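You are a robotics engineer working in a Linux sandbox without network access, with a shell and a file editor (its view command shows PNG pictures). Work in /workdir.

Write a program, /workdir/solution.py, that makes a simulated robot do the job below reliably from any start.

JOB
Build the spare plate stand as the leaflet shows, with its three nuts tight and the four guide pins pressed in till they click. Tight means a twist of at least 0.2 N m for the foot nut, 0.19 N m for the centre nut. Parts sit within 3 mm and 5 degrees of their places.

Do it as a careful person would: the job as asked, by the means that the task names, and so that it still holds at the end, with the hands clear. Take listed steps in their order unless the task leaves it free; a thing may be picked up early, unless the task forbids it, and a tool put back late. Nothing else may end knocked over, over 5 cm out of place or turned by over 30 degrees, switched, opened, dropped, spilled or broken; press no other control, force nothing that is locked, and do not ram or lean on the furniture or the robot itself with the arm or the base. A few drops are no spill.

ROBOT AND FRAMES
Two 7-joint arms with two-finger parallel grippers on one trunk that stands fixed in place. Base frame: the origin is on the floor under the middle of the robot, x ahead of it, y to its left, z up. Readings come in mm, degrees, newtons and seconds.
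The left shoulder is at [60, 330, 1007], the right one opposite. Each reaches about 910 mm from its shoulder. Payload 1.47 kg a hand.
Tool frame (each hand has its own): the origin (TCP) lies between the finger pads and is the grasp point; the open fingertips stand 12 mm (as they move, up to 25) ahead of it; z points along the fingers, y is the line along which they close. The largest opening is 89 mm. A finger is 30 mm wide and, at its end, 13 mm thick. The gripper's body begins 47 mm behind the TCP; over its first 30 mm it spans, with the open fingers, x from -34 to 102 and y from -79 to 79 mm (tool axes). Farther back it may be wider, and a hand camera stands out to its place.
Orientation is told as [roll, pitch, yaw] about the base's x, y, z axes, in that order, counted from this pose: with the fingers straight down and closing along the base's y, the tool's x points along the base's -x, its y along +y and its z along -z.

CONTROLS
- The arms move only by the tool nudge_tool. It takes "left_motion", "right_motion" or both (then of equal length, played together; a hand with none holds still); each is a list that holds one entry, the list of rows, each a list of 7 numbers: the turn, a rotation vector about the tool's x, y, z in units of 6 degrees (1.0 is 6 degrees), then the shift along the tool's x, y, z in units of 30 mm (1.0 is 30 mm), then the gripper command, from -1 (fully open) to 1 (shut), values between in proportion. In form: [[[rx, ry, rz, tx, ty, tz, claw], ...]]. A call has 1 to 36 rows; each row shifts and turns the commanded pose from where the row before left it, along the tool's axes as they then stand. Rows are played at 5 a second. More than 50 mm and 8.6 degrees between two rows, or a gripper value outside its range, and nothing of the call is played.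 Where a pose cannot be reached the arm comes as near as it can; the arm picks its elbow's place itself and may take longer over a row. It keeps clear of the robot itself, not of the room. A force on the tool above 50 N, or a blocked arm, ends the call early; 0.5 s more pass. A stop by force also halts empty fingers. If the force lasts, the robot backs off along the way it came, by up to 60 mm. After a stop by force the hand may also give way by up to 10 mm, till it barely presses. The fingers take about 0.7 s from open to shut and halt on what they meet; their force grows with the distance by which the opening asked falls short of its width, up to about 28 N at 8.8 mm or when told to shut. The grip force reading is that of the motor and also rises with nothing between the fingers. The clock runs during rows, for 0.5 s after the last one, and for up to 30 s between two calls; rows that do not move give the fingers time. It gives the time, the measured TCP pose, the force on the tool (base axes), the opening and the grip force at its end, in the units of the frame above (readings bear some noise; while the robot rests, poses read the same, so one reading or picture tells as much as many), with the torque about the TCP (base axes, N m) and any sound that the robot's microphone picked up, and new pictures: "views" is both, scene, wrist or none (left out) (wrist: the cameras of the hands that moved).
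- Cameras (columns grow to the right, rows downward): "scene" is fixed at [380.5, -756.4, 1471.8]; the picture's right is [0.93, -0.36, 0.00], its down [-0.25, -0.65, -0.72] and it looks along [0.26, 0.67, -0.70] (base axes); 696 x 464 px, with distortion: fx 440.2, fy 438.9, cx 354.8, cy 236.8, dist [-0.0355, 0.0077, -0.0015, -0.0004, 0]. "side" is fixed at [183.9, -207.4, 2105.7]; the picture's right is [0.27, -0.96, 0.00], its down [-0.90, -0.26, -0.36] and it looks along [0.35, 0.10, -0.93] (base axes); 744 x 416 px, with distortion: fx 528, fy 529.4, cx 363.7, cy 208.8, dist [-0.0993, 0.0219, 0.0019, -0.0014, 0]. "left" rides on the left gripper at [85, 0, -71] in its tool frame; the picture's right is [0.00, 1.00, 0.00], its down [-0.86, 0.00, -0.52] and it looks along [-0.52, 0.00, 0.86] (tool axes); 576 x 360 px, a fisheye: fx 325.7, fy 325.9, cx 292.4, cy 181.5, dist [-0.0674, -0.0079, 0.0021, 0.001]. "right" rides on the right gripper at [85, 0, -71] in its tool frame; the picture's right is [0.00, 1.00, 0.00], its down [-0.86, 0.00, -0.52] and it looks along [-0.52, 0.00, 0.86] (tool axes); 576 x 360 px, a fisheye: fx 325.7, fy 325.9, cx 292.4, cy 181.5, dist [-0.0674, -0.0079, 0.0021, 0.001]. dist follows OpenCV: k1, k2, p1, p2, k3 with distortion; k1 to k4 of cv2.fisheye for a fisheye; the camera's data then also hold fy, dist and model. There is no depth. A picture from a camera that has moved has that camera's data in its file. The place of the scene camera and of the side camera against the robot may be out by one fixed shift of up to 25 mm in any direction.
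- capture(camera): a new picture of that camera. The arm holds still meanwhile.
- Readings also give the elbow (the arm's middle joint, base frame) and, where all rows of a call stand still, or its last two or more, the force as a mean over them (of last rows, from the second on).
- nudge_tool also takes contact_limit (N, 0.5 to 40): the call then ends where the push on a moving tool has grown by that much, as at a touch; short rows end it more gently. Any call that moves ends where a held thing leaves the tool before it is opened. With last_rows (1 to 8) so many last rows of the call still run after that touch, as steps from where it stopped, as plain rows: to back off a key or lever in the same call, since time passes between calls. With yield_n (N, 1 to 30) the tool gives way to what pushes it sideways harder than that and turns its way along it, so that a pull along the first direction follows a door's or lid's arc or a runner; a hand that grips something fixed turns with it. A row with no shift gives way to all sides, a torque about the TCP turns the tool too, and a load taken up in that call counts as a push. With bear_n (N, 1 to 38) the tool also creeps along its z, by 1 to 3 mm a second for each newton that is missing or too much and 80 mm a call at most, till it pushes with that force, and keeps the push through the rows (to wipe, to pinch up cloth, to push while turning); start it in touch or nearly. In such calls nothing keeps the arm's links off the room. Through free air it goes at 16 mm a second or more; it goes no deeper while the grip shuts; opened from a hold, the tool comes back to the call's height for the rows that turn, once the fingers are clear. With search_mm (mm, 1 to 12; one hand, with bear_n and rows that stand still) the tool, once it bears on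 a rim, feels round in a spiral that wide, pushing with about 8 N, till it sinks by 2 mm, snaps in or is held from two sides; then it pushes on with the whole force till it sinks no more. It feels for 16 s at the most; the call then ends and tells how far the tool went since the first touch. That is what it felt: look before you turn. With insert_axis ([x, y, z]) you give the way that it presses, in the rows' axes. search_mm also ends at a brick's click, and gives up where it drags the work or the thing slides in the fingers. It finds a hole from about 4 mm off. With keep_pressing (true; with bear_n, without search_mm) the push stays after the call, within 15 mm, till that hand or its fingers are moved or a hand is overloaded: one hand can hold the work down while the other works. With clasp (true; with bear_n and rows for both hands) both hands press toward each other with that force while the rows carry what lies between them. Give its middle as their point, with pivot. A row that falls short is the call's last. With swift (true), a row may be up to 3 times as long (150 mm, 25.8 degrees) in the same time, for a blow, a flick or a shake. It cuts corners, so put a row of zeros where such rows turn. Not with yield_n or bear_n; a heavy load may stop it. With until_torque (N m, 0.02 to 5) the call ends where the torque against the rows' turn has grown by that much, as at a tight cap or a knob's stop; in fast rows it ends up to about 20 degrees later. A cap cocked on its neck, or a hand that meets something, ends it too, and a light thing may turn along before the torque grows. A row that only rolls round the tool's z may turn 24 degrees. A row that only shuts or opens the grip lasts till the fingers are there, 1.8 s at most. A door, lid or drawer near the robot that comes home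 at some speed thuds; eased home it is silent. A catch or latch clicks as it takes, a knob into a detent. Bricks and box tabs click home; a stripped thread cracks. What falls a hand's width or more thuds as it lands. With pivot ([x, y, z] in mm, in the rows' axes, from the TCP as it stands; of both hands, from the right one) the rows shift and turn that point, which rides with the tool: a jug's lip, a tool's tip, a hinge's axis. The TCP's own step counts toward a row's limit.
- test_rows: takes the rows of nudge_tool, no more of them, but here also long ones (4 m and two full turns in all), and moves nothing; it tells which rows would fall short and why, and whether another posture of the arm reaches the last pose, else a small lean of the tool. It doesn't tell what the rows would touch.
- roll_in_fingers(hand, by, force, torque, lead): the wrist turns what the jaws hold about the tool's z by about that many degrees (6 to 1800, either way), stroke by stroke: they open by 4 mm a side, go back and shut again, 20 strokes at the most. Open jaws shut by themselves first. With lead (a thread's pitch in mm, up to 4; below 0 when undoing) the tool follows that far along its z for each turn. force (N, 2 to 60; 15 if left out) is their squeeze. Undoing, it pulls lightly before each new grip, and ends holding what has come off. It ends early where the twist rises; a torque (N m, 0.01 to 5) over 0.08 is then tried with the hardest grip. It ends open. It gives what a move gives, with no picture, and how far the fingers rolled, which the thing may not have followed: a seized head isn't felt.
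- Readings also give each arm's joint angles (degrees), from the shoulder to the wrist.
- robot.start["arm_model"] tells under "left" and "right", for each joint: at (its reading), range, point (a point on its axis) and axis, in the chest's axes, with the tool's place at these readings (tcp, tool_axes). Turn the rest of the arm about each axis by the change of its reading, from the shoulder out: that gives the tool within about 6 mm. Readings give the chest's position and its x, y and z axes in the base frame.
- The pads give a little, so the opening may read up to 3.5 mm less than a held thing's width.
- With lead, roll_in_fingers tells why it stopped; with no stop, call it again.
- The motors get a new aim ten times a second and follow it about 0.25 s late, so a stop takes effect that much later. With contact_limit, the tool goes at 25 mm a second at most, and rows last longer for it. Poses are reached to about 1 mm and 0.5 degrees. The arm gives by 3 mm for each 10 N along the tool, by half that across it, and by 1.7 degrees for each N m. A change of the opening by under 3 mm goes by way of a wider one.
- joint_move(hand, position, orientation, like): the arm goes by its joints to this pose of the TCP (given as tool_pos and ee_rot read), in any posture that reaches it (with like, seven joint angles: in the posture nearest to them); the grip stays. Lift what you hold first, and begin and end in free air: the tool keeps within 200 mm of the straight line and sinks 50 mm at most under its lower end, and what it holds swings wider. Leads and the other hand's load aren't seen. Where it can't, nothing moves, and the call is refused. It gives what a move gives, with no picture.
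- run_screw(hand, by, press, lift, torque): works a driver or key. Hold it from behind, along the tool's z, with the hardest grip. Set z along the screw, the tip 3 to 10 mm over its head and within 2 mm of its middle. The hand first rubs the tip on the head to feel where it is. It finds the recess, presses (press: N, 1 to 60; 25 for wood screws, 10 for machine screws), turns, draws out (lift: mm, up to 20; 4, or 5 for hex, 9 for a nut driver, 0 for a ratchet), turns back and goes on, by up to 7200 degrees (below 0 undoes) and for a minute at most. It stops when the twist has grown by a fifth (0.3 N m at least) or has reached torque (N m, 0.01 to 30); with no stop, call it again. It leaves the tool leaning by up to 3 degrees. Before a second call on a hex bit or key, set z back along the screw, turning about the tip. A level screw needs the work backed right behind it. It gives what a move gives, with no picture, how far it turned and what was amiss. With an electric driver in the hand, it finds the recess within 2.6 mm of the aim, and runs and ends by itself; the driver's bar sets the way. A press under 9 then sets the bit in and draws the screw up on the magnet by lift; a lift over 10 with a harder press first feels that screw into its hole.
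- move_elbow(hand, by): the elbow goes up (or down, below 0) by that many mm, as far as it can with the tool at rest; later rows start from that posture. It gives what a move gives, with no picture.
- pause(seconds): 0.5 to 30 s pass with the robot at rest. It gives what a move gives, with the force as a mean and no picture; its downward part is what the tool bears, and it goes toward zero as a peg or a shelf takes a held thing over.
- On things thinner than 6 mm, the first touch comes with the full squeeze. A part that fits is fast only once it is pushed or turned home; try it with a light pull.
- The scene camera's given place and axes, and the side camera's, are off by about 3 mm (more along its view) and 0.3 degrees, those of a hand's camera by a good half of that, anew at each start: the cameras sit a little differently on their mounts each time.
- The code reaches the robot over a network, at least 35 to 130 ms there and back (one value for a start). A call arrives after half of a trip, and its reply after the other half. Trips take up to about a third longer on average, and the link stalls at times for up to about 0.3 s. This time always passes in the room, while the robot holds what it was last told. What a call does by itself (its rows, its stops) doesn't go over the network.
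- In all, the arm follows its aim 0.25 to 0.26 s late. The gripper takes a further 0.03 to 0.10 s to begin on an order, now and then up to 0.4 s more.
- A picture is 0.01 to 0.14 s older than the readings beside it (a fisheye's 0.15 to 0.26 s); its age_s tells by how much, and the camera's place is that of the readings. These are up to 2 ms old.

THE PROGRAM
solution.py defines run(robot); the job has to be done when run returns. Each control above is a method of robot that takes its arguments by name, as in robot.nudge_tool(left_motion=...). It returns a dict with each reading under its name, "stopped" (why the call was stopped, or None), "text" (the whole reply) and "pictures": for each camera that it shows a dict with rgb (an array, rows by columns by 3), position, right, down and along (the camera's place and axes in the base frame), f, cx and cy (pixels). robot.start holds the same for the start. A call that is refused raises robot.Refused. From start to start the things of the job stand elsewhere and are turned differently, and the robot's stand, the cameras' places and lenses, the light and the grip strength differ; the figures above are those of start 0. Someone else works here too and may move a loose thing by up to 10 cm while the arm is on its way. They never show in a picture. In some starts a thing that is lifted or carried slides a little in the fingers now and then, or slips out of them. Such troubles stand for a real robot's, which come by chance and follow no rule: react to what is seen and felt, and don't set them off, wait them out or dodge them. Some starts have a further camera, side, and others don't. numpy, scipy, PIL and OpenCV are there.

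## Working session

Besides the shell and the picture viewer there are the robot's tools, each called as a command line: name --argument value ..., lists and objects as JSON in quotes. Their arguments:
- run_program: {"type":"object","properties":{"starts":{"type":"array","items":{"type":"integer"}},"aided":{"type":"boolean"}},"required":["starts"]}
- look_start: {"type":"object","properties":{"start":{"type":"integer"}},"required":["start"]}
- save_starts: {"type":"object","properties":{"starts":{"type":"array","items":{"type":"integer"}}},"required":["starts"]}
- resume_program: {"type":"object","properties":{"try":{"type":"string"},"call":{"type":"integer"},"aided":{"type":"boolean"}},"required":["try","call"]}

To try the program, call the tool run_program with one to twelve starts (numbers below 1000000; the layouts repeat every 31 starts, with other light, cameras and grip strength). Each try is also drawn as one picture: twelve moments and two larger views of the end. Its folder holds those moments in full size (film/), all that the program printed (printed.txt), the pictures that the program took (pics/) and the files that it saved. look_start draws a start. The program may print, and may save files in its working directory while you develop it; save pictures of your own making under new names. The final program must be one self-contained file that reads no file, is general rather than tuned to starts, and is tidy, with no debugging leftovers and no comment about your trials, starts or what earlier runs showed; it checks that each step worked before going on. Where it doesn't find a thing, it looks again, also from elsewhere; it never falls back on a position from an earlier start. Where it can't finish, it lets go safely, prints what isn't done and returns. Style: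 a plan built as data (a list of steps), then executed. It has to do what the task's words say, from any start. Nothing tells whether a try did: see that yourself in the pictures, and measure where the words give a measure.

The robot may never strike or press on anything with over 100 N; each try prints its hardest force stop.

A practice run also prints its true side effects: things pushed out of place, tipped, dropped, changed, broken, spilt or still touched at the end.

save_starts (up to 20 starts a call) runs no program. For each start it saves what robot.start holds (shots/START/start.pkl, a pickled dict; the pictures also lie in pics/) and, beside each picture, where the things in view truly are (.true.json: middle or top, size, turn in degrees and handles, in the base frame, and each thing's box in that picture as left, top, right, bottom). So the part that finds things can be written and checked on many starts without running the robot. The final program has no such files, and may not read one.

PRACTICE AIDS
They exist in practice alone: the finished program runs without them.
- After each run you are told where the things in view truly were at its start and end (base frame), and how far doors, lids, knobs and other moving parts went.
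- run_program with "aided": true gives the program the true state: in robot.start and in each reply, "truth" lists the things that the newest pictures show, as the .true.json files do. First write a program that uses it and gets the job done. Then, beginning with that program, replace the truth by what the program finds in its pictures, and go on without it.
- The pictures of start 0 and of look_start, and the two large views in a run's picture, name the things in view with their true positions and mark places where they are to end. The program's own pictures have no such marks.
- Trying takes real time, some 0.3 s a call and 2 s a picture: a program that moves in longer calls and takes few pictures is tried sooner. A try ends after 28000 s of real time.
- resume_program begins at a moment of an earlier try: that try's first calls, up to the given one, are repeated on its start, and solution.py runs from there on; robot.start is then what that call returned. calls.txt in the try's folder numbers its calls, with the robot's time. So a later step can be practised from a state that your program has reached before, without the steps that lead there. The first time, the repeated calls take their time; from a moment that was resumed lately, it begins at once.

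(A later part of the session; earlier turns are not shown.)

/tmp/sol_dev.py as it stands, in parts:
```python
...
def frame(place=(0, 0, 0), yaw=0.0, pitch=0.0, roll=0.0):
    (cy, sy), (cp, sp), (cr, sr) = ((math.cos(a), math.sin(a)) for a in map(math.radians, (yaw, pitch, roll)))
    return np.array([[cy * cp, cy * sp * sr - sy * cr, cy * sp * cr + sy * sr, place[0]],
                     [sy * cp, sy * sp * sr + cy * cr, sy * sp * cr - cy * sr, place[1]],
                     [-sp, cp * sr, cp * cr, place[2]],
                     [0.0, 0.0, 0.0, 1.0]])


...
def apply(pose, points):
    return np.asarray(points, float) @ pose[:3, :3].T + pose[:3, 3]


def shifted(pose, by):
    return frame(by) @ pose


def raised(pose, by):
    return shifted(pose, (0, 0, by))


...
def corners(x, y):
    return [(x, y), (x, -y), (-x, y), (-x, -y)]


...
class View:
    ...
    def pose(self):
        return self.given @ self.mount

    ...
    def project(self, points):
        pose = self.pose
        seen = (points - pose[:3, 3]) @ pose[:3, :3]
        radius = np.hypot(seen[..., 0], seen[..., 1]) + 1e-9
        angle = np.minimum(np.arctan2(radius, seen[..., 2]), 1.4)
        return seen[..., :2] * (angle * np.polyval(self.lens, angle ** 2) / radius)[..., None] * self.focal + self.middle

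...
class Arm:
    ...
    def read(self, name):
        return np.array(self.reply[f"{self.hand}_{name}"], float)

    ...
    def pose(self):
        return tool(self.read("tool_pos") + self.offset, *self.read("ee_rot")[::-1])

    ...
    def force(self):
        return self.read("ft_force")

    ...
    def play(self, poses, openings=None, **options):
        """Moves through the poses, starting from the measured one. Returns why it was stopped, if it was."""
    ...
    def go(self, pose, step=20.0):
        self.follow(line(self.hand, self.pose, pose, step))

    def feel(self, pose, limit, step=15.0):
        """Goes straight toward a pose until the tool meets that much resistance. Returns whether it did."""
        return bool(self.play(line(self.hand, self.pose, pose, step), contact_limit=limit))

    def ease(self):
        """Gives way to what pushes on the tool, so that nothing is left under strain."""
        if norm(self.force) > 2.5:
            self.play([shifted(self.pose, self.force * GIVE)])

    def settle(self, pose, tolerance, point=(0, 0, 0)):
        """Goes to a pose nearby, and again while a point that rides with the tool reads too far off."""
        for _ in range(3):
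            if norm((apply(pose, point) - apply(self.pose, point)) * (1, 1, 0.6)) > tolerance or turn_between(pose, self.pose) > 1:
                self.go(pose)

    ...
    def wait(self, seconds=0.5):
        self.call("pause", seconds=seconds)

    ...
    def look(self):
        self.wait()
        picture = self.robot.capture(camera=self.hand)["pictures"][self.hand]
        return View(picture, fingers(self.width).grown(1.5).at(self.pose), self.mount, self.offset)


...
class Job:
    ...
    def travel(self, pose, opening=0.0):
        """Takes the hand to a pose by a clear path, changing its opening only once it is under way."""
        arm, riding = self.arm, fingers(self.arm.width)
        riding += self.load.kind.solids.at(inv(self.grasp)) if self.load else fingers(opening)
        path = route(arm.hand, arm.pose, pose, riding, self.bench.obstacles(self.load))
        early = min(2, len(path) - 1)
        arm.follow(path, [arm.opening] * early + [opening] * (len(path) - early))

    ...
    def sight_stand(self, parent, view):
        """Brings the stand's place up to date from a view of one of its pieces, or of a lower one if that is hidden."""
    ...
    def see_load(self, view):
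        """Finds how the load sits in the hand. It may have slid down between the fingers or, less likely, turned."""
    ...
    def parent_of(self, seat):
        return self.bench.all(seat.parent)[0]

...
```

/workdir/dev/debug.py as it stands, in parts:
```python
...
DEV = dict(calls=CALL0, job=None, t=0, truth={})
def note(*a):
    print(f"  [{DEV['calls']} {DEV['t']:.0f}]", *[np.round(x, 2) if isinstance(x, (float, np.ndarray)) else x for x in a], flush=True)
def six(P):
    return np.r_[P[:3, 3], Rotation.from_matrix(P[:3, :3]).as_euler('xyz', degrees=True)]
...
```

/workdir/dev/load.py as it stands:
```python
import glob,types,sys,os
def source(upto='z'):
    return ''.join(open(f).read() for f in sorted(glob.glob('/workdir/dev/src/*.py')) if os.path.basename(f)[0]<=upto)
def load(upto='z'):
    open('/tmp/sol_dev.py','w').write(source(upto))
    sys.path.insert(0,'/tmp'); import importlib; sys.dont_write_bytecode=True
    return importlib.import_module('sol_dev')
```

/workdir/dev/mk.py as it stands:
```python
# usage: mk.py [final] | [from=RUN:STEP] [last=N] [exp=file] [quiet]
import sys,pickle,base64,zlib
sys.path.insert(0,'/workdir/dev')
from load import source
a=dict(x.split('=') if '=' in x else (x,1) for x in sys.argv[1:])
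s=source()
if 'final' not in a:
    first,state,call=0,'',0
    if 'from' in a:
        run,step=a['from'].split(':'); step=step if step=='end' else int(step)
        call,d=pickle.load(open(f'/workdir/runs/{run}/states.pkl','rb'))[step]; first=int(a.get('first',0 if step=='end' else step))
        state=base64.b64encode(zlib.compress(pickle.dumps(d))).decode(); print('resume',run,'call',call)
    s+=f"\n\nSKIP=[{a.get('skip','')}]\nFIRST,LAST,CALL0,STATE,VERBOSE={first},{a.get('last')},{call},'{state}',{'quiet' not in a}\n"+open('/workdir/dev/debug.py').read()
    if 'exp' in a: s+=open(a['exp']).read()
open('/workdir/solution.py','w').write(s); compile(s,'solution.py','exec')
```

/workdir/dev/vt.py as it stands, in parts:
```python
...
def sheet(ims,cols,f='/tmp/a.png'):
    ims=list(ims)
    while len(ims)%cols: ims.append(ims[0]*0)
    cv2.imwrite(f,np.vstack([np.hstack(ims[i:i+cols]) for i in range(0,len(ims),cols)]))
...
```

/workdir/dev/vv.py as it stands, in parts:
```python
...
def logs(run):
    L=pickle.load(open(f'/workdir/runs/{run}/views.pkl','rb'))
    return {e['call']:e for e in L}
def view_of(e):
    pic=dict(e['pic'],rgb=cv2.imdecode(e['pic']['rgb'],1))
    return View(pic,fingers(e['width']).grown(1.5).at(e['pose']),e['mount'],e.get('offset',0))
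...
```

View /tmp/a.png

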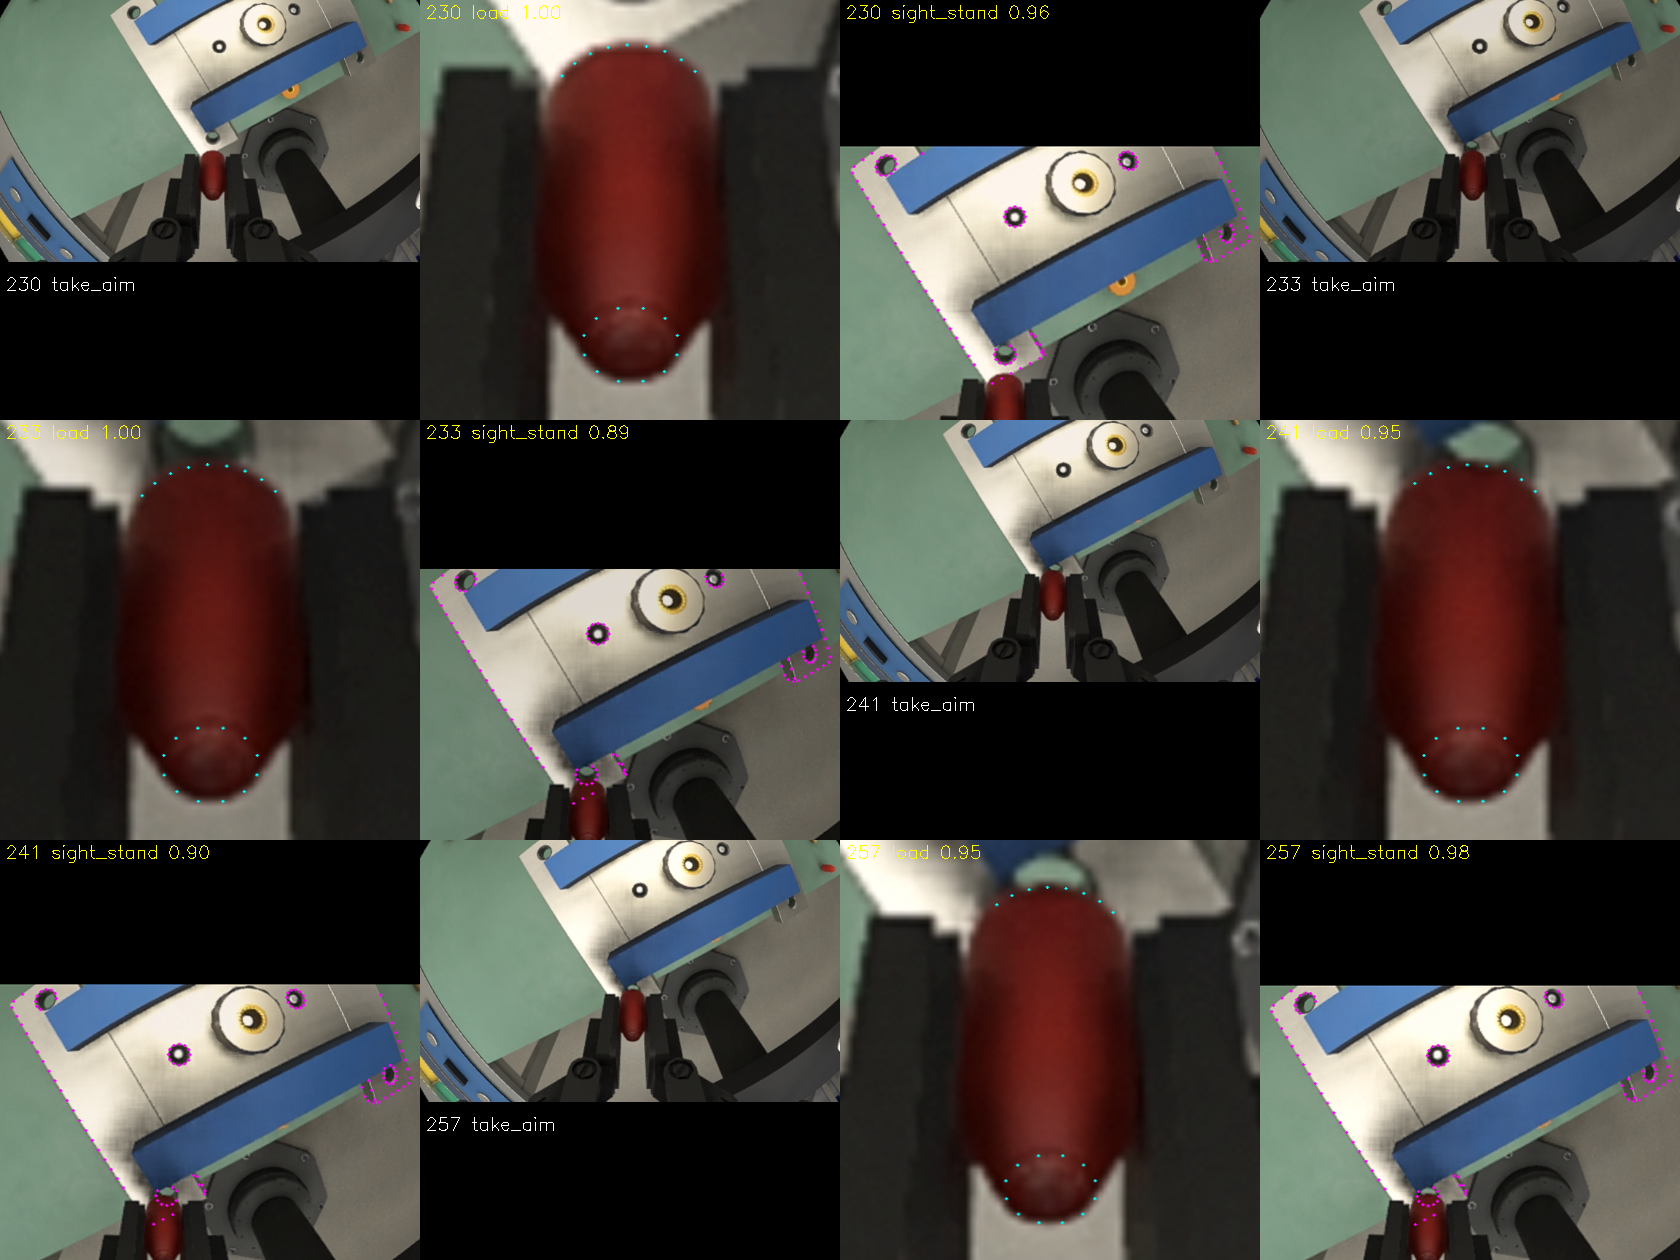

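```bash
cd /workdir; n=$(grep -n "STEP 14" runs/021_start11/trace.txt | head -1 | cut -d: -f1); sed -n "$n,$((n+150))p" runs/021_start11/trace.txt | grep -v pause | cut -c1-200 | head -75; for s in 5 12; do grep -E "height|load guide|sight_stand" runs/021_start$s/trace.txt | awk '/load guide/{f=1} f' | cut -c1-170 | head -24; done
```

```text
  [231 321] STEP 14 press in guide pin 1
  [231 321] plan fit right guide pin [570.27 -62.92 740.     0.     0.     0.  ] lean -18.0 cost 2.63 goal [530.78 -35.84 904.14] cpu 3.96
232 329.5 nudge l17  [401.0, 445.8, 1079.8] [0.2, 0.0, -180.0] F[0.2, 0.3, 0.0] T[0.0, 0.05, -0.03] w88.7 0.1  
233 334.1 nudge r19  [580.9, -68.0, 838.2] [0.0, -18.1, 135.0] F[0.4, -1.0, -0.5] T[0.0, 0.01, 0.0] w25.7 0.1  
  [235 335] fit still_there fit guide pin [570.21 -63.09 740.     0.     0.     0.  ] change [-0.06 -0.16  0.    0.    0.    0.  ] sup 1.0
236 337.1 nudge r2 {'contact_limit': 8} [578.3, -69.7, 812.5] [0.0, -18.1, 134.9] F[-0.2, -0.5, 0.1] T[0.0, -0.01, 0.03] w25.7 0.0  
237 338.8 nudge r2 {'contact_limit': 8} [579.0, -69.4, 786.2] [0.0, -18.1, 134.9] F[0.0, 0.0, 0.2] T[0.01, 0.01, -0.03] w25.7 0.1  
  [239 340] fit still_there fit guide pin [570.12 -62.85 740.     0.     0.     0.  ] change [-0.09  0.24  0.    0.    0.    0.  ] sup 0.94
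240 340.9 nudge r1  [578.2, -70.6, 782.2] [0.0, -18.1, 135.4] F[-0.2, 0.2, 0.0] T[0.02, -0.02, -0.01] w25.7 0.0  
241 341.7 nudge r1  [578.3, -69.5, 782.4] [-0.4, -17.7, 135.1] F[-0.6, 0.2, 0.1] T[0.02, 0.04, -0.01] w25.7 0.2  
242 342.7 nudge r1  [578.4, -69.5, 782.4] [0.0, -18.1, 134.9] F[0.4, -0.4, 1.6] T[0.02, -0.01, 0.0] w14.0 24.5  
  [244 344] fit carry_out take guide pin [570.45 -62.99 740.02  -0.07  -0.07  -0.1 ] change [ 0.24 -0.24  0.02 -0.07 -0.07  0.  ] sup 0.77
245 345.2 nudge r3  [578.2, -70.0, 807.1] [-0.1, -18.0, 134.9] F[-0.2, -0.5, 0.1] T[0.0, -0.02, -0.01] w14.0 24.8  
246 347.4 nudge r8  [538.4, -38.4, 977.0] [0.3, -17.9, 149.6] F[0.3, -0.3, -0.1] T[0.03, 0.03, -0.01] w14.0 24.7  
  [248 348] load guide pin change [-0.02 -0.03 -0.24 -0.    0.01 -0.01] sup 0.77 mid [529.09 -33.72 953.64] ([529.0, -33.0, 954.0], -142.0, 1)
  [248 348] fit take_aim sight_stand carrier [480.66  24.61 902.2    0.     0.01 -89.91] change [-0.3  -1.7   0.05  0.   -0.    0.26] sup 0.87
249 349.6 nudge r1  [539.7, -41.3, 964.7] [-0.3, -18.2, 150.3] F[0.1, 0.4, 0.0] T[-0.01, 0.02, 0.0] w14.0 24.7  
  [251 351] load guide pin change [-0.02 -0.18  0.07  0.    0.01 -0.03] sup 0.83 mid [530.12 -37.04 940.31] ([530.0, -36.0, 940.0], -142.0, 0)
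  [251 351] fit take_aim sight_stand carrier [480.74  24.9  902.25   0.01   0.01 -89.95] change [ 0.08  0.29  0.05  0.   -0.   -0.04] sup 0.83
252 351.8 nudge r1  [541.0, -42.8, 958.0] [-0.3, -18.2, 150.2] F[-0.1, -0.3, -0.3] T[0.0, -0.03, -0.01] w14.0 24.7  
253 352.6 nudge r1  [539.9, -41.9, 958.1] [0.5, -18.3, 150.0] F[-1.3, 0.4, -0.1] T[0.0, -0.01, -0.04] w14.0 24.8  
254 353.4 nudge r1  [539.4, -40.9, 959.0] [-0.3, -18.2, 150.2] F[0.6, 0.1, 0.3] T[0.0, 0.04, -0.02] w14.0 24.8  
255 354.9 nudge r4 {'contact_limit': 4} [541.2, -41.7, 953.8] [-0.3, -18.2, 150.2] F[0.1, -0.7, 1.3] T[0.0, -0.02, 0.03] w14.0 24.5 STOP row 4 (right): contact; the commanded pose now lies on the row'
  [255 355] height 7.27
256 355.7 nudge r1  [540.6, -42.2, 963.2] [0.2, -18.2, 150.0] F[0.4, 0.1, -0.3] T[0.02, -0.01, 0.02] w14.0 25.1  
257 356.5 nudge r1  [539.1, -41.5, 963.5] [-0.1, -18.5, 150.1] F[0.8, 0.6, 0.3] T[0.0, -0.01, -0.01] w14.0 24.6  
  [259 358] load guide pin change [-0.01 -0.09  0.14  0.01  0.   -0.02] sup 0.96 mid [529.62 -37.41 940.63] ([530.0, -36.0, 941.0], -141.0, 1)
  [259 358] fit take_aim sight_stand carrier [480.53  24.35 902.29   0.01   0.02 -90.43] change [-0.21 -0.55  0.04  0.   -0.   -0.48] sup 0.86
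260 358.8 nudge r1  [540.8, -41.7, 959.3] [0.0, -17.7, 149.6] F[0.0, -1.0, -0.1] T[-0.06, 0.01, -0.01] w14.0 25.0  
261 359.6 nudge r1  [539.2, -43.2, 957.8] [-0.1, -18.5, 149.6] F[-0.6, 0.1, 0.5] T[-0.02, -0.06, 0.02] w14.0 24.8  
262 360.4 nudge r1  [539.8, -41.8, 957.9] [-0.1, -18.4, 149.6] F[0.1, -0.7, 1.0] T[0.01, -0.02, -0.01] w14.0 25.3  
263 361.8 nudge r4 {'contact_limit': 4} [539.9, -42.1, 951.7] [-0.2, -17.7, 149.7] F[0.6, 0.7, 3.4] T[0.05, 0.02, -0.04] w14.0 24.8  
  [263 362] height 5.11
264 362.5 nudge r1 {'contact_limit': 9} [540.5, -41.9, 949.3] [-0.3, -17.7, 149.7] F[-0.3, 0.4, 5.9] T[0.08, 0.07, 0.0] w14.0 24.9  
  [264 362] height 2.71
265 363.9 nudge r4 {'contact_limit': 17} [541.6, -42.5, 942.9] [-0.5, -17.7, 149.7] F[-0.7, -0.5, 14.3] T[0.08, 0.21, 0.0] w14.0 24.5  ['heard: snap']
  [265 364] pressed 1
266 364.7 nudge r1  [541.4, -42.3, 942.9] [-0.3, -17.8, 149.7] F[-0.7, 0.0, 8.4] T[0.05, 0.14, 0.01] w14.0 24.9  
267 365.5 nudge r1  [541.1, -42.3, 943.5] [-0.4, -17.6, 149.6] F[1.5, 0.6, 4.8] T[0.05, 0.01, -0.02] w14.0 25.2  
268 367.4 nudge r1  [541.2, -42.5, 945.1] [-0.4, -17.6, 149.6] F[-0.2, 0.4, 0.8] T[-0.02, -0.02, -0.01] w25.6 0.1  
269 368.4 nudge r2  [540.0, -43.8, 974.4] [-0.1, -18.0, 149.5] F[0.4, -0.4, -0.3] T[0.04, -0.01, -0.01] w25.6 0.1  
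  [271 369] fit set_in confirm guide pin [530.43 -36.77 904.41  -0.02  -0.01  14.57] change [ 0.36  1.26  0.13 -0.03 -0.01 -0.  ] sup 0.81
  [271 369] STEP 15 press in guide pin 2
  [271 369] plan fit left guide pin [ 382.59 -343.45  740.      0.      0.      0.  ] lean 10.0 cost 1.72 goal [430.07 -37.28 904.26] cpu 0.59
272 374.7 nudge r15  [405.2, -450.9, 1081.3] [0.1, 0.2, -179.8] F[0.3, -0.4, -0.1] T[0.0, 0.02, 0.0] w88.6 0.0  
273 380.5 nudge l29  [364.0, -340.2, 1028.7] [-0.4, 21.2, 119.3] F[-5.0, -2.2, -2.5] T[0.19, -0.46, 0.16] w25.5 0.1 STOP row 27 (right): the force on the tool passed its limit at 75 N (the readings ar
press in guide pin 2: the left arm was stopped in row 27 (right hand): the force on the tool passed its limit at 75 N (the readings are from after the stop) (hand on the other arm); the commanded pose
274 381.3 nudge l1  [375.1, -331.8, 1031.9] [-0.1, 19.0, 120.8] F[-0.1, 0.2, -1.1] T[-0.05, -0.05, -0.03] w25.5 0.1  
275 382.3 nudge l2  [374.0, -332.8, 1062.0] [0.1, 18.8, 120.9] F[-0.7, -0.7, -0.4] T[-0.01, 0.01, -0.02] w25.5 0.0  
  [275 382] STEP 15 press in guide pin 2
  [275 382] plan fit left guide pin [ 382.59 -343.45  740.      0.      0.      0.  ] lean 10.0 cost 1.72 goal [430.07 -37.28 904.26] cpu 0.57
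276 385.2 nudge l9  [379.5, -334.7, 839.8] [0.0, 10.3, 120.1] F[0.5, -0.1, -0.8] T[-0.02, 0.02, 0.01] w25.5 0.0  
  [278 386] fit still_there fit guide pin [ 383.21 -342.77  740.      0.      0.      0.  ] change [0.62 0.67 0.   0.   0.   0.  ] sup 1.0
279 388.4 nudge l2 {'contact_limit': 8} [377.4, -333.5, 809.2] [0.0, 10.2, 120.0] F[0.5, -0.5, 0.2] T[-0.02, -0.01, 0.03] w25.5 0.0  
280 390.0 nudge l2 {'contact_limit': 8} [378.6, -334.9, 784.2] [-0.2, 9.8, 119.9] F[0.2, -1.2, -0.1] T[0.02, -0.01, -0.01] w25.5 0.1  
  [282 391] fit still_there fit guide pin [ 383.26 -342.7   740.      0.      0.      0.  ] change [0.05 0.07 0.   0.   0.   0.  ] sup 0.98
283 392.1 nudge l1  [378.3, -336.1, 781.4] [0.3, 9.6, 120.1] F[0.4, 0.2, 0.6] T[0.02, -0.02, 0.0] w25.5 0.0  
284 392.9 nudge l1  [378.6, -334.0, 779.5] [0.0, 10.2, 120.0] F[0.0, 0.1, -0.5] T[0.01, 0.01, -0.01] w25.5 0.1  
285 393.9 nudge l1  [378.5, -333.9, 779.6] [0.0, 10.2, 120.0] F[-1.2, -0.7, -0.2] T[0.01, 0.01, 0.02] w13.8 25.2  
  [287 395] fit carry_out take guide pin [ 383.32 -342.48  740.03   -0.1    -0.05    0.  ] change [-0.18  0.09  0.03 -0.1  -0.05  0.  ] sup 0.95
288 396.4 nudge l3  [378.8, -335.4, 805.7] [0.0, 10.2, 120.0] F[0.4, -0.4, 1.0] T[0.0, 0.04, 0.03] w13.8 25.0  
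289 400.4 nudge l17  [420.5, -41.3, 973.9] [0.3, 10.2, -150.1] F[0.3, 0.1, 0.8] T[-0.05, 0.01, 0.01] w0.0 20.5  ['heard: thud']
  [291 402] load guide pin change [ -0.01   0.13 -16.     0.02   0.    -0.03] sup 0.56 mid [429.28 -37.1  937.53]
  [291 402] fit take_aim sight_stand carrier [480.61  24.77 902.21   0.01   0.01 -89.83] change [ 0.07  0.43 -0.08 -0.   -0.    0.6 ] sup 0.98
292 403.1 nudge l1  [420.5, -41.7, 973.5] [0.2, 10.2, -150.3] F[0.1, 0.1, -0.3] T[-0.01, -0.01, 0.01] w0.0 20.6 STOP row 1 (left): the held thing left the tool 
press in guide pin 2: the part slipped out of the left hand
  [294 404] DROP guide pin [429.25 -37.15 917.93  -0.21   0.13  89.64] [('guide pin', [527.0, -498.0, 759.0], 0, [740.0, 779.0]), ('guide pin', [531.0, -36.0, 925.0], 1, [905.0, 944.0]), ('guide pin',
295 405.4 nudge l2  [420.8, -42.8, 1005.4] [0.2, 10.2, -150.4] F[0.7, 0.6, 0.1] T[0.02, -0.02, 0.02] w0.0 20.0  
  [295 405] STEP 15 press in guide pin 2
296 407.4 nudge l6  [392.7, 23.5, 1035.0] [-0.1, 31.0, 180.0] F[0.1, -0.6, 0.0] T[-0.04, -0.01, 0.0] w89.0 0.0  
  [298 408] plan fit left guide pin [ 412.56 -145.41  740.      0.      0.      0.  ] lean 0.0 cost 0.64 goal [430.79 -37.37 904.19] cpu 0.61
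299 413.2 nudge l15  [416.6, -152.3, 838.3] [-0.1, -0.1, 119.9] F[-0.1, -0.5, 0.2] T[0.03, 0.0, -0.01] w25.9 0.1  
302 418.5 nudge l16  [376.0, -84.2, 1034.7] [0.3, 31.3, -179.7] F[0.3, 1.3, 0.7] T[0.0, -0.01, 0.01] w89.1 0.0  
  [304 420] plan fit left guide pin [ 411.08 -138.06  740.      0.      0.      0.  ] lean 0.0 cost 0.64 goal [430.79 -37.37 904.19] cpu 0.61
305 424.4 nudge l16  [413.4, -146.5, 836.3] [-0.1, 0.0, 120.1] F[-0.1, 0.0, 0.6] T[0.02, -0.01, -0.02] w26.5 0.0  
  [257 356] load guide pin change [-0.04 -0.19  0.88 -0.    0.04  0.05] sup 1.0 mid [579.51 135.1  956.69] ([579.0, 136.0, 957.0], 68.0, 0)
  [257 356] fit take_aim sight_stand carrier [630.51  73.57 902.32   0.     0.03  90.55] change [ 0.34 -1.14 -0.01  0.    0.    0.11] sup 0.91
  [260 358] load guide pin change [-0.03 -0.12  0.41  0.01  0.03  0.03] sup 0.95 mid [579.38 136.18 940.8 ] ([579.0, 137.0, 941.0], 67.0, 0)
  [260 358] fit take_aim sight_stand carrier [630.42  73.51 902.29   0.     0.02  90.48] change [-0.09 -0.06 -0.03  0.    0.   -0.07] sup 1.0
  [264 363] height 6.69
  [268 366] load guide pin change [-0.02  0.02  0.94 -0.    0.02 -0.01] sup 0.95 mid [580.39 134.59 941.48] ([580.0, 135.0, 942.0], 67.0, 0)
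  [268 366] fit take_aim sight_stand carrier [630.58  72.85 902.32   0.     0.02  90.57] change [ 0.16 -0.66  0.03 -0.    0.    0.09] sup 0.96
  [271 369] height 7.07
  [275 372] load guide pin change [-0.   -0.16  0.61  0.    0.01  0.04] sup 1.0 mid [579.28 134.49 941.05] ([579.0, 135.0, 941.0], 67.0, 1)
  [275 372] fit take_aim sight_stand carrier [630.63  72.73 902.31   0.     0.02  90.33] change [ 0.05 -0.12 -0.01  0.    0.   -0.23] sup 0.95
  [279 376] height 6.92
  [283 379] load guide pin change [-0.84 -0.12  0.71 -0.03  2.1   0.06] sup 1.0 mid [580.84 134.33 940.49] ([581.0, 135.0, 941.0], 67.0, 2)
  [283 379] fit take_aim sight_stand carrier [630.4   72.91 902.3    0.     0.02  90.62] change [-0.23  0.18 -0.01  0.    0.    0.29] sup 0.97
  [286 383] height 6.78
  [290 386] load guide pin change [ 0.04  0.2  -0.67 -0.01 -0.04 -0.05] sup 0.9 mid [579.62 134.71 938.77] ([579.0, 136.0, 940.0], 68.0, 2)
  [290 386] fit take_aim sight_stand carrier [630.69  72.62 902.3    0.01   0.02  90.56] change [ 0.29 -0.29  0.    0.    0.   -0.07] sup 0.94
  [294 390] height 6.01
  [298 393] load guide pin change [ 0.05  0.1  -0.69 -0.01 -0.04 -0.02] sup 0.9 mid [580.19 134.57 940.93] ([580.0, 136.0, 942.0], 67.0, 2)
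  [298 393] fit take_aim sight_stand carrier [630.34  72.81 902.32   0.01   0.02  91.54] change [-0.35  0.2   0.02 -0.    0.    0.99] sup 0.98
  [301 396] height 7.85
  [306 403] load guide pin change [ 0.05 -0.02 -1.46 -0.   -0.04  0.  ] sup 0.95 mid [ 722.72 -136.07  782.73] ([723.0, -135.0, 783.0], 94.0, 1)
  [327 427] load guide pin change [-0.04 -0.   -0.32 -0.01  0.03 -0.  ] sup 1.0 mid [578.92 133.16 954.69] ([579.0, 134.0, 955.0], 66.0, 1)
  [327 427] fit take_aim sight_stand carrier [629.93  73.53 902.3    0.01   0.02  91.18] change [-0.4   0.72 -0.01  0.    0.   -0.36] sup 0.95
  [330 430] load guide pin change [-0.03 -0.09 -0.03 -0.    0.03  0.02] sup 1.0 mid [577.85 133.87 940.17] ([578.0, 135.0, 940.0], 66.0, 0)
  [227 344] load guide pin change [ 0.01 -0.06  0.38  0.    0.    0.01] sup 1.0 mid [527.28  36.24 951.68] ([527.0, 36.0, 951.0], 20.0, 0)
  [227 344] fit take_aim sight_stand carrier [579.39 -25.01 902.2    0.    -0.01  89.88] change [ 0.33 -0.37  0.04 -0.    0.   -0.06] sup 0.89
  [230 346] load guide pin change [ 0.   -0.08 -0.41  0.    0.    0.02] sup 0.9 mid [529.6   37.39 940.11] ([530.0, 37.0, 941.0], 20.0, 0)
  [230 346] fit take_aim sight_stand carrier [579.66 -25.16 902.23   0.    -0.01  89.88] change [ 0.27 -0.16  0.02 -0.    0.   -0.  ] sup 0.87
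  [232 349] height 7.07
  [236 352] load guide pin change [ 0.02 -0.11  0.24  0.   -0.    0.02] sup 0.9 mid [530.22  36.66 941.29] ([530.0, 36.0, 941.0], 20.0, 1)
  [236 352] fit take_aim sight_stand carrier [579.44 -24.96 902.24   0.    -0.01  89.69] change [-0.22  0.21  0.01 -0.    0.   -0.18] sup 0.9
  [240 356] height 7.44
  [244 359] load guide pin change [ 0.01 -0.07 -0.35  0.   -0.    0.01] sup 0.95 mid [529.29  37.42 940.13] ([530.0, 37.0, 941.0], 20.0, 1)
  [244 359] fit take_aim sight_stand carrier [579.79 -25.06 902.26   0.    -0.01  90.1 ] change [ 0.35 -0.1   0.02 -0.    0.    0.41] sup 0.94
  [247 362] height 7.48
  [251 365] load guide pin change [-0.78 -0.06  0.12  0.02  1.74  0.03] sup 1.0 mid [529.99  36.13 941.82] ([530.0, 36.0, 942.0], 20.0, 2)
  [251 365] fit take_aim sight_stand carrier [579.36 -24.61 902.31   0.    -0.01  89.95] change [-0.43  0.45  0.04 -0.    0.   -0.15] sup 0.92
  [254 369] height 7.49
  [258 372] load guide pin change [ 1.33 -0.01 -0.72  0.02 -1.78  0.01] sup 1.0 mid [528.28  38.17 939.45] ([529.0, 38.0, 940.0], 20.0, 3)
  [258 372] fit take_aim sight_stand carrier [578.97 -24.86 902.33   0.01  -0.    90.14] change [-0.39 -0.25  0.03 -0.    0.    0.19] sup 0.97
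  [261 376] height 6.97
  [265 378] load guide pin change [ 0.81 -0.07 -0.74  0.02 -1.7   0.03] sup 0.95 mid [529.44  37.68 939.59] ([530.0, 37.0, 941.0], 20.0, 3)
  [265 378] fit take_aim sight_stand carrier [579.5  -25.21 902.34   0.01  -0.    91.01] change [ 0.52 -0.35  0.   -0.    0.    0.87] sup 0.93
  [269 383] height 5.41
  [270 384] height 2.97
  [279 395] load guide pin change [-0.03  0.21  0.63 -0.    0.03 -0.04] sup 1.0 mid [ 501.   -226.21  784.84] ([501.0, -227.0, 786.0], 6.0, 0)
  [301 420] load guide pin change [-0.03 -0.17 -0.54  0.01  0.02  0.04] sup 0.95 mid [528.96  36.35 952.72] ([529.0, 36.0, 954.0], 22.0, 1)
  [301 420] fit take_aim sight_stand carrier [578.69 -24.33 902.34   0.01  -0.    90.26] change [-0.81  0.88  0.   -0.    0.   -0.76] sup 0.88
```

```bash
cd /workdir; grep -l "snap" runs/*/trace.txt runs/*/printed.txt 2>/dev/null | head; ls dev
```

```text
runs/018_start14/trace.txt
runs/021_start11/trace.txt
bias.py
cam0.py
debug.py
e1.py
e2.py
e3.py
e4.py
e5.py
e6.py
e7.py
ed.py
lib0.py
lib1.py
load.py
mk.py
mont.py
off.py
p1.py
pt.py
shape.py
slips.py
src
src_bak1
tr.sh
vt.py
vv.py
x1.py
x2.py
x3.py
```

```bash
cd /workdir; grep -n -B14 -A3 "snap" runs/018_start14/trace.txt | grep -v pause | cut -c1-190 | head -90; cat dev/x3.py | head -60; grep -l "snap" runs/*/calls.txt | head
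```

```text
232-339 595.5 nudge r1 {'contact_limit': 8} [470.0, -138.5, 948.3] [0.1, -0.6, -166.7] F[0.6, 1.1, -1.7] T[-0.02, -0.01, 0.01] w14.1 27.8 STOP row 1 (right): contact; the commanded pose now 
233-  [339 596] height 4.96
234-340 596.3 nudge r1 {'contact_limit': 10} [471.2, -138.3, 948.3] [0.1, -0.5, -166.6] F[-3.3, -1.5, 7.0] T[-0.01, 0.09, -0.02] w14.1 28.4  
235-  [340 596] height 4.97
236-341 597.7 nudge r1  [471.2, -138.3, 948.3] [0.1, -0.6, -166.7] F[1.0, -0.4, 0.0] T[-0.01, 0.01, 0.0] w25.1 0.1  
237-342 598.6 nudge r2  [471.7, -139.2, 982.9] [0.1, -0.5, -166.7] F[-0.1, 0.1, 0.9] T[0.01, 0.01, -0.03] w25.1 0.0  
239-  [344 600] fit carry_out set_in guide pin [ 478.21 -136.78  906.65   -0.     -0.     13.52] change [-0.33 -0.88  0.02  0.   -0.    0.  ] sup 0.93
240-  [344 600] STEP 16 press a pin home
241-345 601.2 nudge r3  [479.7, -139.7, 986.5] [-0.2, -0.3, -155.1] F[0.3, 0.0, -0.9] T[0.0, 0.01, 0.03] w0.0 22.6  
242-346 602.0 nudge r1  [480.7, -141.1, 976.2] [0.2, 0.0, -155.1] F[-0.4, -0.2, 0.0] T[-0.01, -0.01, 0.0] w0.0 22.6  
243-347 603.1 nudge r2 {'contact_limit': 5} [480.9, -141.0, 972.8] [0.1, 0.0, -155.1] F[-0.6, 0.8, 0.9] T[0.03, 0.02, 0.04] w0.0 23.1 STOP row 2 (right): contact; the commanded pose now lies
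244-  [347 603] press 5 [ 0.84 -0.18  5.87] [-0.6  0.8  0.9] stopped in row 2 (right hand): the force on the tool changed by as much as was asked; the commanded pose now lies on the row's li
245-348 603.9 nudge r1  [481.0, -140.8, 976.1] [0.2, 0.1, -155.1] F[0.2, 0.2, -0.3] T[-0.01, -0.04, -0.02] w0.0 23.0  
246:349 605.2 nudge r2 {'contact_limit': 10} [480.8, -141.0, 971.6] [-0.1, 0.3, -155.2] F[1.0, 0.1, 0.5] T[-0.02, 0.0, -0.01] w0.0 23.1 STOP row 2 (right): contact; the commanded pose now li
247-  [349 605] press 10 [ 0.74 -0.18  4.67] [1.  0.1 0.5] stopped in row 2 (right hand): the force on the tool changed by as much as was asked; the commanded pose now lies on the row's line
248-350 606.0 nudge r1  [480.5, -141.1, 974.5] [0.0, 0.3, -155.1] F[0.3, -0.2, -0.3] T[-0.02, -0.03, 0.01] w0.0 23.5  
249-351 607.2 nudge r2 {'contact_limit': 15} [481.5, -139.7, 968.3] [0.0, 0.4, -155.1] F[-2.3, 0.0, 14.1] T[0.04, 0.07, -0.02] w0.0 23.2  
--
288-380 640.1 nudge r1 {'contact_limit': 8} [591.3, -12.0, 950.8] [-0.2, -1.0, -165.6] F[-2.4, -1.7, 4.2] T[-0.06, 0.09, 0.0] w13.6 27.6  
289-  [380 640] height 4.67
290-381 640.8 nudge r1 {'contact_limit': 10} [591.1, -11.9, 949.2] [-0.2, -0.8, -165.6] F[-0.8, -1.7, 7.2] T[-0.11, 0.1, 0.02] w13.6 27.9  
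291-  [381 641] height 3.04
292-382 642.6 nudge r1  [590.2, -12.0, 949.7] [-0.2, -1.2, -165.6] F[0.0, 0.5, 0.4] T[-0.01, 0.06, -0.03] w25.4 0.1  
293-383 643.6 nudge r2  [590.4, -11.2, 977.1] [-0.3, -1.2, -165.6] F[-0.1, -0.2, -0.4] T[0.03, 0.0, 0.01] w25.4 0.0  
295-  [385 645] fit carry_out set_in guide pin [580.33 -14.12 906.71  -0.     0.    29.32] change [-0.09 -0.09  0.    0.    0.    0.  ] sup 0.98
296-  [385 645] STEP 18 press a pin home
297-386 646.3 nudge r4  [582.1, -19.0, 987.7] [0.1, 0.0, -148.5] F[-0.2, -0.1, 0.2] T[0.01, 0.0, 0.01] w0.0 23.1  
298-387 647.1 nudge r1  [582.1, -19.1, 976.6] [0.1, 0.0, -148.6] F[0.5, 0.9, 0.3] T[0.01, 0.0, 0.04] w0.0 23.1  
299-388 648.4 nudge r2 {'contact_limit': 5} [582.6, -17.6, 972.9] [0.1, 0.5, -148.6] F[-0.6, 0.5, 1.3] T[0.03, -0.01, -0.01] w0.0 21.7 STOP row 2 (right): contact; the commanded pose now lie
300-  [388 648] press 5 [0.16 1.08 5.89] [-0.6  0.5  1.3] stopped in row 2 (right hand): the force on the tool changed by as much as was asked; the commanded pose now lies on the row's line,
301-389 649.2 nudge r1  [582.2, -19.0, 976.3] [0.1, 0.5, -148.6] F[-0.1, -0.5, -0.3] T[-0.02, -0.01, 0.0] w0.0 23.3  
302:390 650.6 nudge r2 {'contact_limit': 10} [584.1, -17.7, 971.1] [-0.1, 0.3, -149.1] F[-0.4, 0.2, 1.0] T[0.01, 0.04, 0.02] w0.0 22.5 STOP row 2 (right): contact; the commanded pose now lie
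303-  [390 651] press 10 [1.66 0.98 4.09] [-0.4  0.2  1. ] stopped in row 2 (right hand): the force on the tool changed by as much as was asked; the commanded pose now lies on the row's line
304-391 651.4 nudge r1  [582.8, -19.2, 974.1] [-0.1, 0.3, -149.1] F[0.1, 1.0, -0.1] T[-0.03, -0.02, -0.01] w0.0 22.8  
305-392 652.6 nudge r2 {'contact_limit': 15} [584.0, -17.6, 967.9] [-0.2, 0.3, -148.6] F[-0.9, -1.0, 10.8] T[0.03, 0.07, 0.01] w0.0 23.2  
--
344-  [420 687] height 5.28
345-421 687.8 nudge r1 {'contact_limit': 10} [475.6, -10.7, 950.0] [0.2, -1.5, 164.7] F[-2.4, -0.1, 6.9] T[-0.03, 0.04, 0.01] w14.0 28.2  
346-  [421 688] height 4.91
347-422 689.6 nudge r1  [475.6, -11.0, 949.7] [0.2, -1.7, 164.7] F[-0.3, -1.1, -0.6] T[-0.01, 0.05, -0.01] w25.5 0.1  
348-423 690.6 nudge r2  [476.4, -12.0, 980.6] [0.2, -1.6, 164.7] F[-0.6, -0.6, -0.3] T[0.0, -0.03, -0.01] w25.5 0.2  
350-  [425 692] fit carry_out set_in guide pin [480.95 -11.97 906.59  -0.     0.    14.31] change [-0.09  0.57  0.01 -0.    0.   -0.  ] sup 0.81
351-  [425 692] STEP 20 press a pin home
352-426 694.1 nudge r8  [482.6, -16.0, 987.8] [0.1, -0.2, -143.3] F[-0.9, -0.7, -0.2] T[0.02, -0.02, 0.02] w0.0 23.1  
353-427 694.9 nudge r1  [484.0, -18.1, 976.6] [-0.2, 0.3, -142.9] F[-0.4, 0.1, 0.2] T[-0.01, 0.0, 0.01] w0.0 22.4  
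354-428 695.6 nudge r1  [483.3, -16.6, 976.4] [0.1, -0.1, -142.9] F[-0.3, 0.0, -0.8] T[-0.02, -0.01, 0.02] w0.0 22.8  
355-429 696.8 nudge r2 {'contact_limit': 5} [483.7, -15.6, 974.1] [0.1, 0.1, -142.9] F[-0.5, -0.2, -0.5] T[0.02, 0.04, -0.03] w0.0 23.1 STOP row 2 (right): contact; the commanded pose now li
356-  [429 697] press 5 [0.23 1.31 7.22] [-0.5 -0.2 -0.5] stopped in row 2 (right hand): the force on the tool changed by as much as was asked; the commanded pose now lies on the row's line,
357-430 697.5 nudge r1  [483.6, -15.4, 977.5] [0.1, 0.2, -142.9] F[0.4, 0.7, 0.5] T[0.03, 0.02, 0.02] w0.0 23.1  
358:431 699.0 nudge r2 {'contact_limit': 10} [484.6, -16.5, 971.8] [0.4, 0.1, -143.0] F[-0.2, -0.3, 0.3] T[-0.02, -0.01, 0.0] w0.0 22.8 STOP row 2 (right): contact; the commanded pose now li
359-  [431 699] press 10 [1.13 0.41 4.92] [-0.2 -0.3  0.3] stopped in row 2 (right hand): the force on the tool changed by as much as was asked; the commanded pose now lies on the row's line
360-432 699.8 nudge r1  [483.8, -16.1, 975.3] [-0.1, -0.2, -142.9] F[0.3, 0.3, -0.2] T[0.03, -0.01, -0.02] w0.0 22.6  
361-433 701.0 nudge r2 {'contact_limit': 15} [484.1, -15.8, 968.7] [-0.1, 0.6, -142.9] F[-0.2, -0.6, 14.1] T[0.14, 0.02, -0.03] w0.0 22.8  

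def set_in_x(self, move, seat):
    arm, thing, parent = self.arm, self.load, self.bench.all(seat.parent)[0]
    inside = inv(parent.pose) @ move.goal
    def over(height, offset=(0, 0, 0)):
        g = parent.pose @ inside
        return turned(shifted(g, (*offset[:2], height)), g[:3, 3], offset[2]) @ self.grasp
    def err():
        return six(inv(parent.pose @ inside) @ arm.pose @ inv(self.grasp))[[3, 4, 5]], (arm.pose @ inv(self.grasp) - parent.pose @ inside)[:3, 3]
    def down(): return (-arm.pose[2, :3]).round(4).tolist()
    self.travel(over(seat.entry + 22)); self.take_aim(parent)
    for offset in TESTS[seat.kind.name]:
        arm.go(over(seat.entry + 9)); self.take_aim(parent)
        arm.settle(over(seat.entry + 4, offset), 0.7, inv(self.grasp)[:3, 3])
        note('TEST', seat.kind.name, offset, *err())
        arm.feel(over(max(seat.entry - 7, seat.proud - 1), offset), 5)
        note('felt', *err(), arm.force)
        if err()[1][2] > max(seat.proud + 1.5, seat.entry - 9):
            t = DEV['t']
            arm.play([arm.pose] * 2, bear_n=7 if seat.kind is PIN else 10, search_mm=4, insert_axis=down())
            note('searched', DEV['t'] - t, *err(), arm.force, [l for l in arm.reply['text'].split('\n') if not l.startswith(('left', 'right', 'time', 'chest'))])
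        arm.play([arm.pose], yield_n=1)
        note('yielded', *err(), arm.force)
        arm.play(line(arm.hand, arm.pose, raised(arm.pose, seat.entry + 9 - err()[1][2]), 6), yield_n=3)
        note('out', *err(), arm.force)
    set_in_0(self, move, seat)
set_in_0 = Job.set_in
Job.set_in = set_in_x
TESTS = {'slide': [(3, 0, 0), (0, 2.5, 0), (-2, -2, 2), (0, 0, -3)], 'carrier': [(3, 0, 0), (0, 2.5, 0), (0, 0, 3.5)],
         'centre nut': [(2.5, 0, 0), (0, -3, 0), (-2, 2, 0)], 'rail': [(2.5, 0, 0), (0, 2.5, 0), (0, 0, 2)], 'guide pin': [(2.5, 0, 0), (0, -3, 0), (-2, 2, 0)],
         'column': [(3, 0, 0), (0, 3, 0), (0, 0, 2)], 'foot nut': [(2.5, 0, 0), (0, -3, 0), (-2, 2, 0)]}
```

```bash
cd /workdir; sed -n '/\[269 383\]/,+12p' runs/021_start12/trace.txt | cut -c1-200; cat > /tmp/z.py <<'E'
import sys; sys.argv=['x']
exec(open('/workdir/dev/vv.py').read())
ims=[]
for run,c,P in (('021_start3',230,None),('021_start5',257,None),('021_start12',227,None),('021_start11',248,None)):
    e=logs(run)[c]; v=view_of(e); im=cv2.imdecode(e['pic']['rgb'],1)[...,::-1]
    P=e['fits'][1][2]
    pts=apply(P,[(x,y,10) for x,y in corners(62,50)]); px=v.project(pts); i=np.argmin(norm(px-(290,200),axis=1)); x,y=px[i].astype(int)
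    ims.append(cv2.resize(im[y-25:y+25,x-25:x+25],(420,420),interpolation=cv2.INTER_CUBIC))
for run,c in (('021_start3',218),('021_start11',235),('021_start11',278),('021_start11',301)):
    e=logs(run)[c]; v=view_of(e); im=cv2.imdecode(e['pic']['rgb'],1)[...,::-1]
    P=e['fits'][0][2] if 'fits' in e else frame((413,-149,730))
    x,y=v.project(apply(P,[(0,0,18)]))[0].astype(int)
    ims.append(cv2.resize(im[max(y-55,0):y+55,x-55:x+55],(420,420),interpolation=cv2.INTER_CUBIC))
sheet(ims,4)
E
OMP_NUM_THREADS=1 python /tmp/z.py
```

```text
  [269 383] height 5.41
270 384.1 nudge l1 {'contact_limit': 9} [520.6, 41.5, 948.6] [0.1, 11.9, 150.9] F[-1.3, -1.5, 4.4] T[-0.06, -0.01, 0.02] w14.0 27.9  
  [270 384] height 2.97
271 385.6 nudge l4 {'contact_limit': 17} [520.9, 40.7, 943.0] [-0.2, 12.0, 150.9] F[-5.9, 3.0, 13.7] T[0.02, -0.01, -0.01] w14.0 28.0  
  [271 386] pressed 0
272 386.4 nudge l1  [521.1, 40.8, 943.1] [0.0, 12.1, 150.9] F[0.1, 1.3, 7.3] T[-0.06, -0.11, 0.02] w14.0 27.9  
273 387.6 nudge l3 {'contact_limit': 4} [521.0, 41.2, 945.4] [0.1, 11.9, 150.9] F[1.6, -1.1, 3.2] T[-0.07, -0.12, -0.01] w14.0 27.7  
274 388.6 nudge l2  [521.2, 41.9, 959.1] [0.1, 11.6, 151.0] F[2.8, -1.9, -2.9] T[-0.02, -0.02, -0.02] w14.0 27.6  
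press in guide pin 1: the guide pin does not go into its place
275 389.5 nudge l1  [521.3, 41.9, 959.2] [0.1, 11.7, 151.0] F[1.9, -1.9, -2.1] T[-0.03, -0.06, -0.03] w14.0 28.4  
276 390.3 nudge l1  [520.5, 42.1, 974.0] [0.0, 11.5, 151.0] F[-0.5, 0.2, -0.3] T[-0.01, -0.02, 0.0] w14.0 28.1  
277 394.1 nudge l15  [494.4, -219.8, 805.9] [0.1, 11.9, 134.9] F[0.1, -0.6, -0.4] T[-0.01, -0.01, 0.01] w14.0 28.2  
278 395.2 pause l {'seconds': 0.5} [494.6, -219.8, 806.2] [0.1, 11.9, 135.0] F[-0.4, 0.7, 0.6] T[-0.04, 0.03, 0.0] w14.0 27.5  
```

View /tmp/a.png

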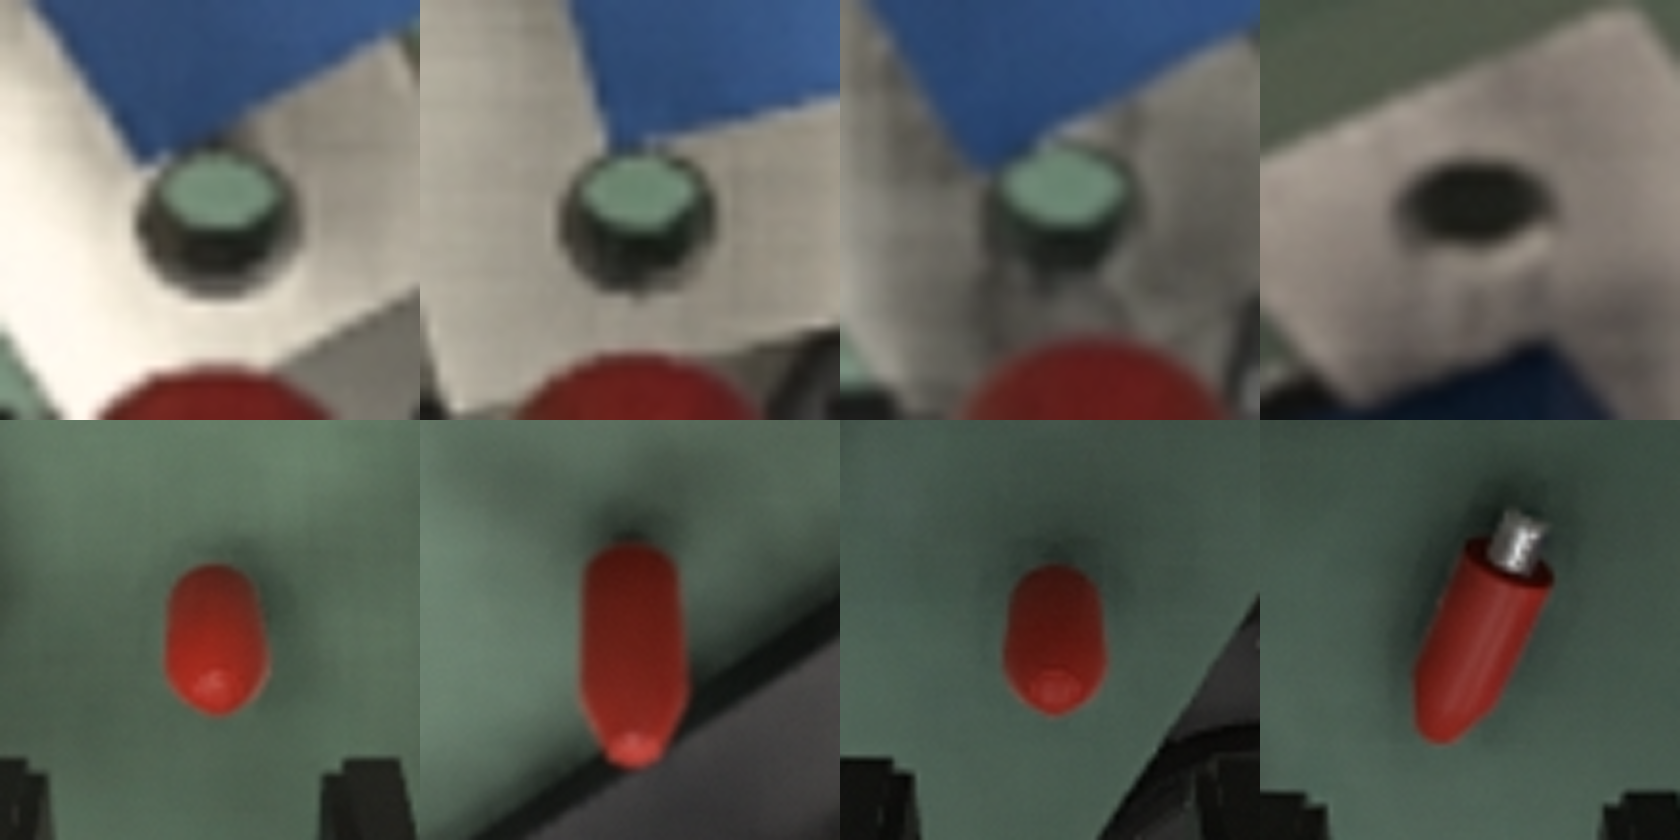

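```bash
cd /workdir; cat > dev/x4.py <<'E'

def set_in_x(self, seat):
    arm, thing, parent = self.arm, self.load, self.parent_of(seat)
    inside = inv(parent.pose) @ self.move.goal
    def over(height, offset=(0, 0)):
        return shifted(parent.pose @ inside, (*offset, height)) @ self.grasp
    def err():
        return six(inv(parent.pose @ inside) @ arm.pose @ inv(self.grasp))[[3, 4]], (arm.pose @ inv(self.grasp) - parent.pose @ inside)[:3, 3]
    def aim():
        v = arm.look(); self.see_load(v); self.sight_stand(parent, v)
    def down(): return (-arm.pose[2, :3]).round(4).tolist()
    self.travel(over(seat.entry + 22)); aim()
    for way in ('bear', 'search', 'push'):
      for offset in ((0, 0), (1, 0), (0, 1), (-1, 0), (0, -1), (2, 2)):
        arm.go(over(seat.entry + 9)); aim()
        arm.settle(over(seat.entry + 3, offset), 0.6, inv(self.grasp)[:3, 3])
        t = DEV['t']; e0 = err()[1]
        if way == 'push':
            arm.feel(over(2, offset), 8, 2)
            for i in range(3):
                arm.wait(); note('   push', *err(), arm.force)
                arm.play([shifted(arm.pose, arm.force * (0.25, 0.25, 0) - (0, 0, max(0, 7 - arm.force[2]) * 0.3))])
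        else:
            arm.feel(over(3, offset), 3, 3); e1 = err()[1]
            if way == 'bear':
                try: arm.play([arm.pose] * 10, bear_n=7, yield_n=1, insert_axis=down())
                except Trouble as e: note(str(e)); arm.play([arm.pose] * 10, bear_n=7, yield_n=1)
            else:
                arm.play([arm.pose] * 2, bear_n=7, search_mm=3, insert_axis=down())
        note('RESULT', way, offset, e0, e1, '->', *err(), arm.force, DEV['t'] - t, arm.clicks)
        arm.ease()
        arm.go(raised(arm.pose, seat.entry + 9 - err()[1][2]), 6)
    raise SystemError
Job.set_in = set_in_x
E
python dev/mk.py from=021_start3:14 exp=dev/x4.py quiet
```

```text
resume 021_start3 call 214
```

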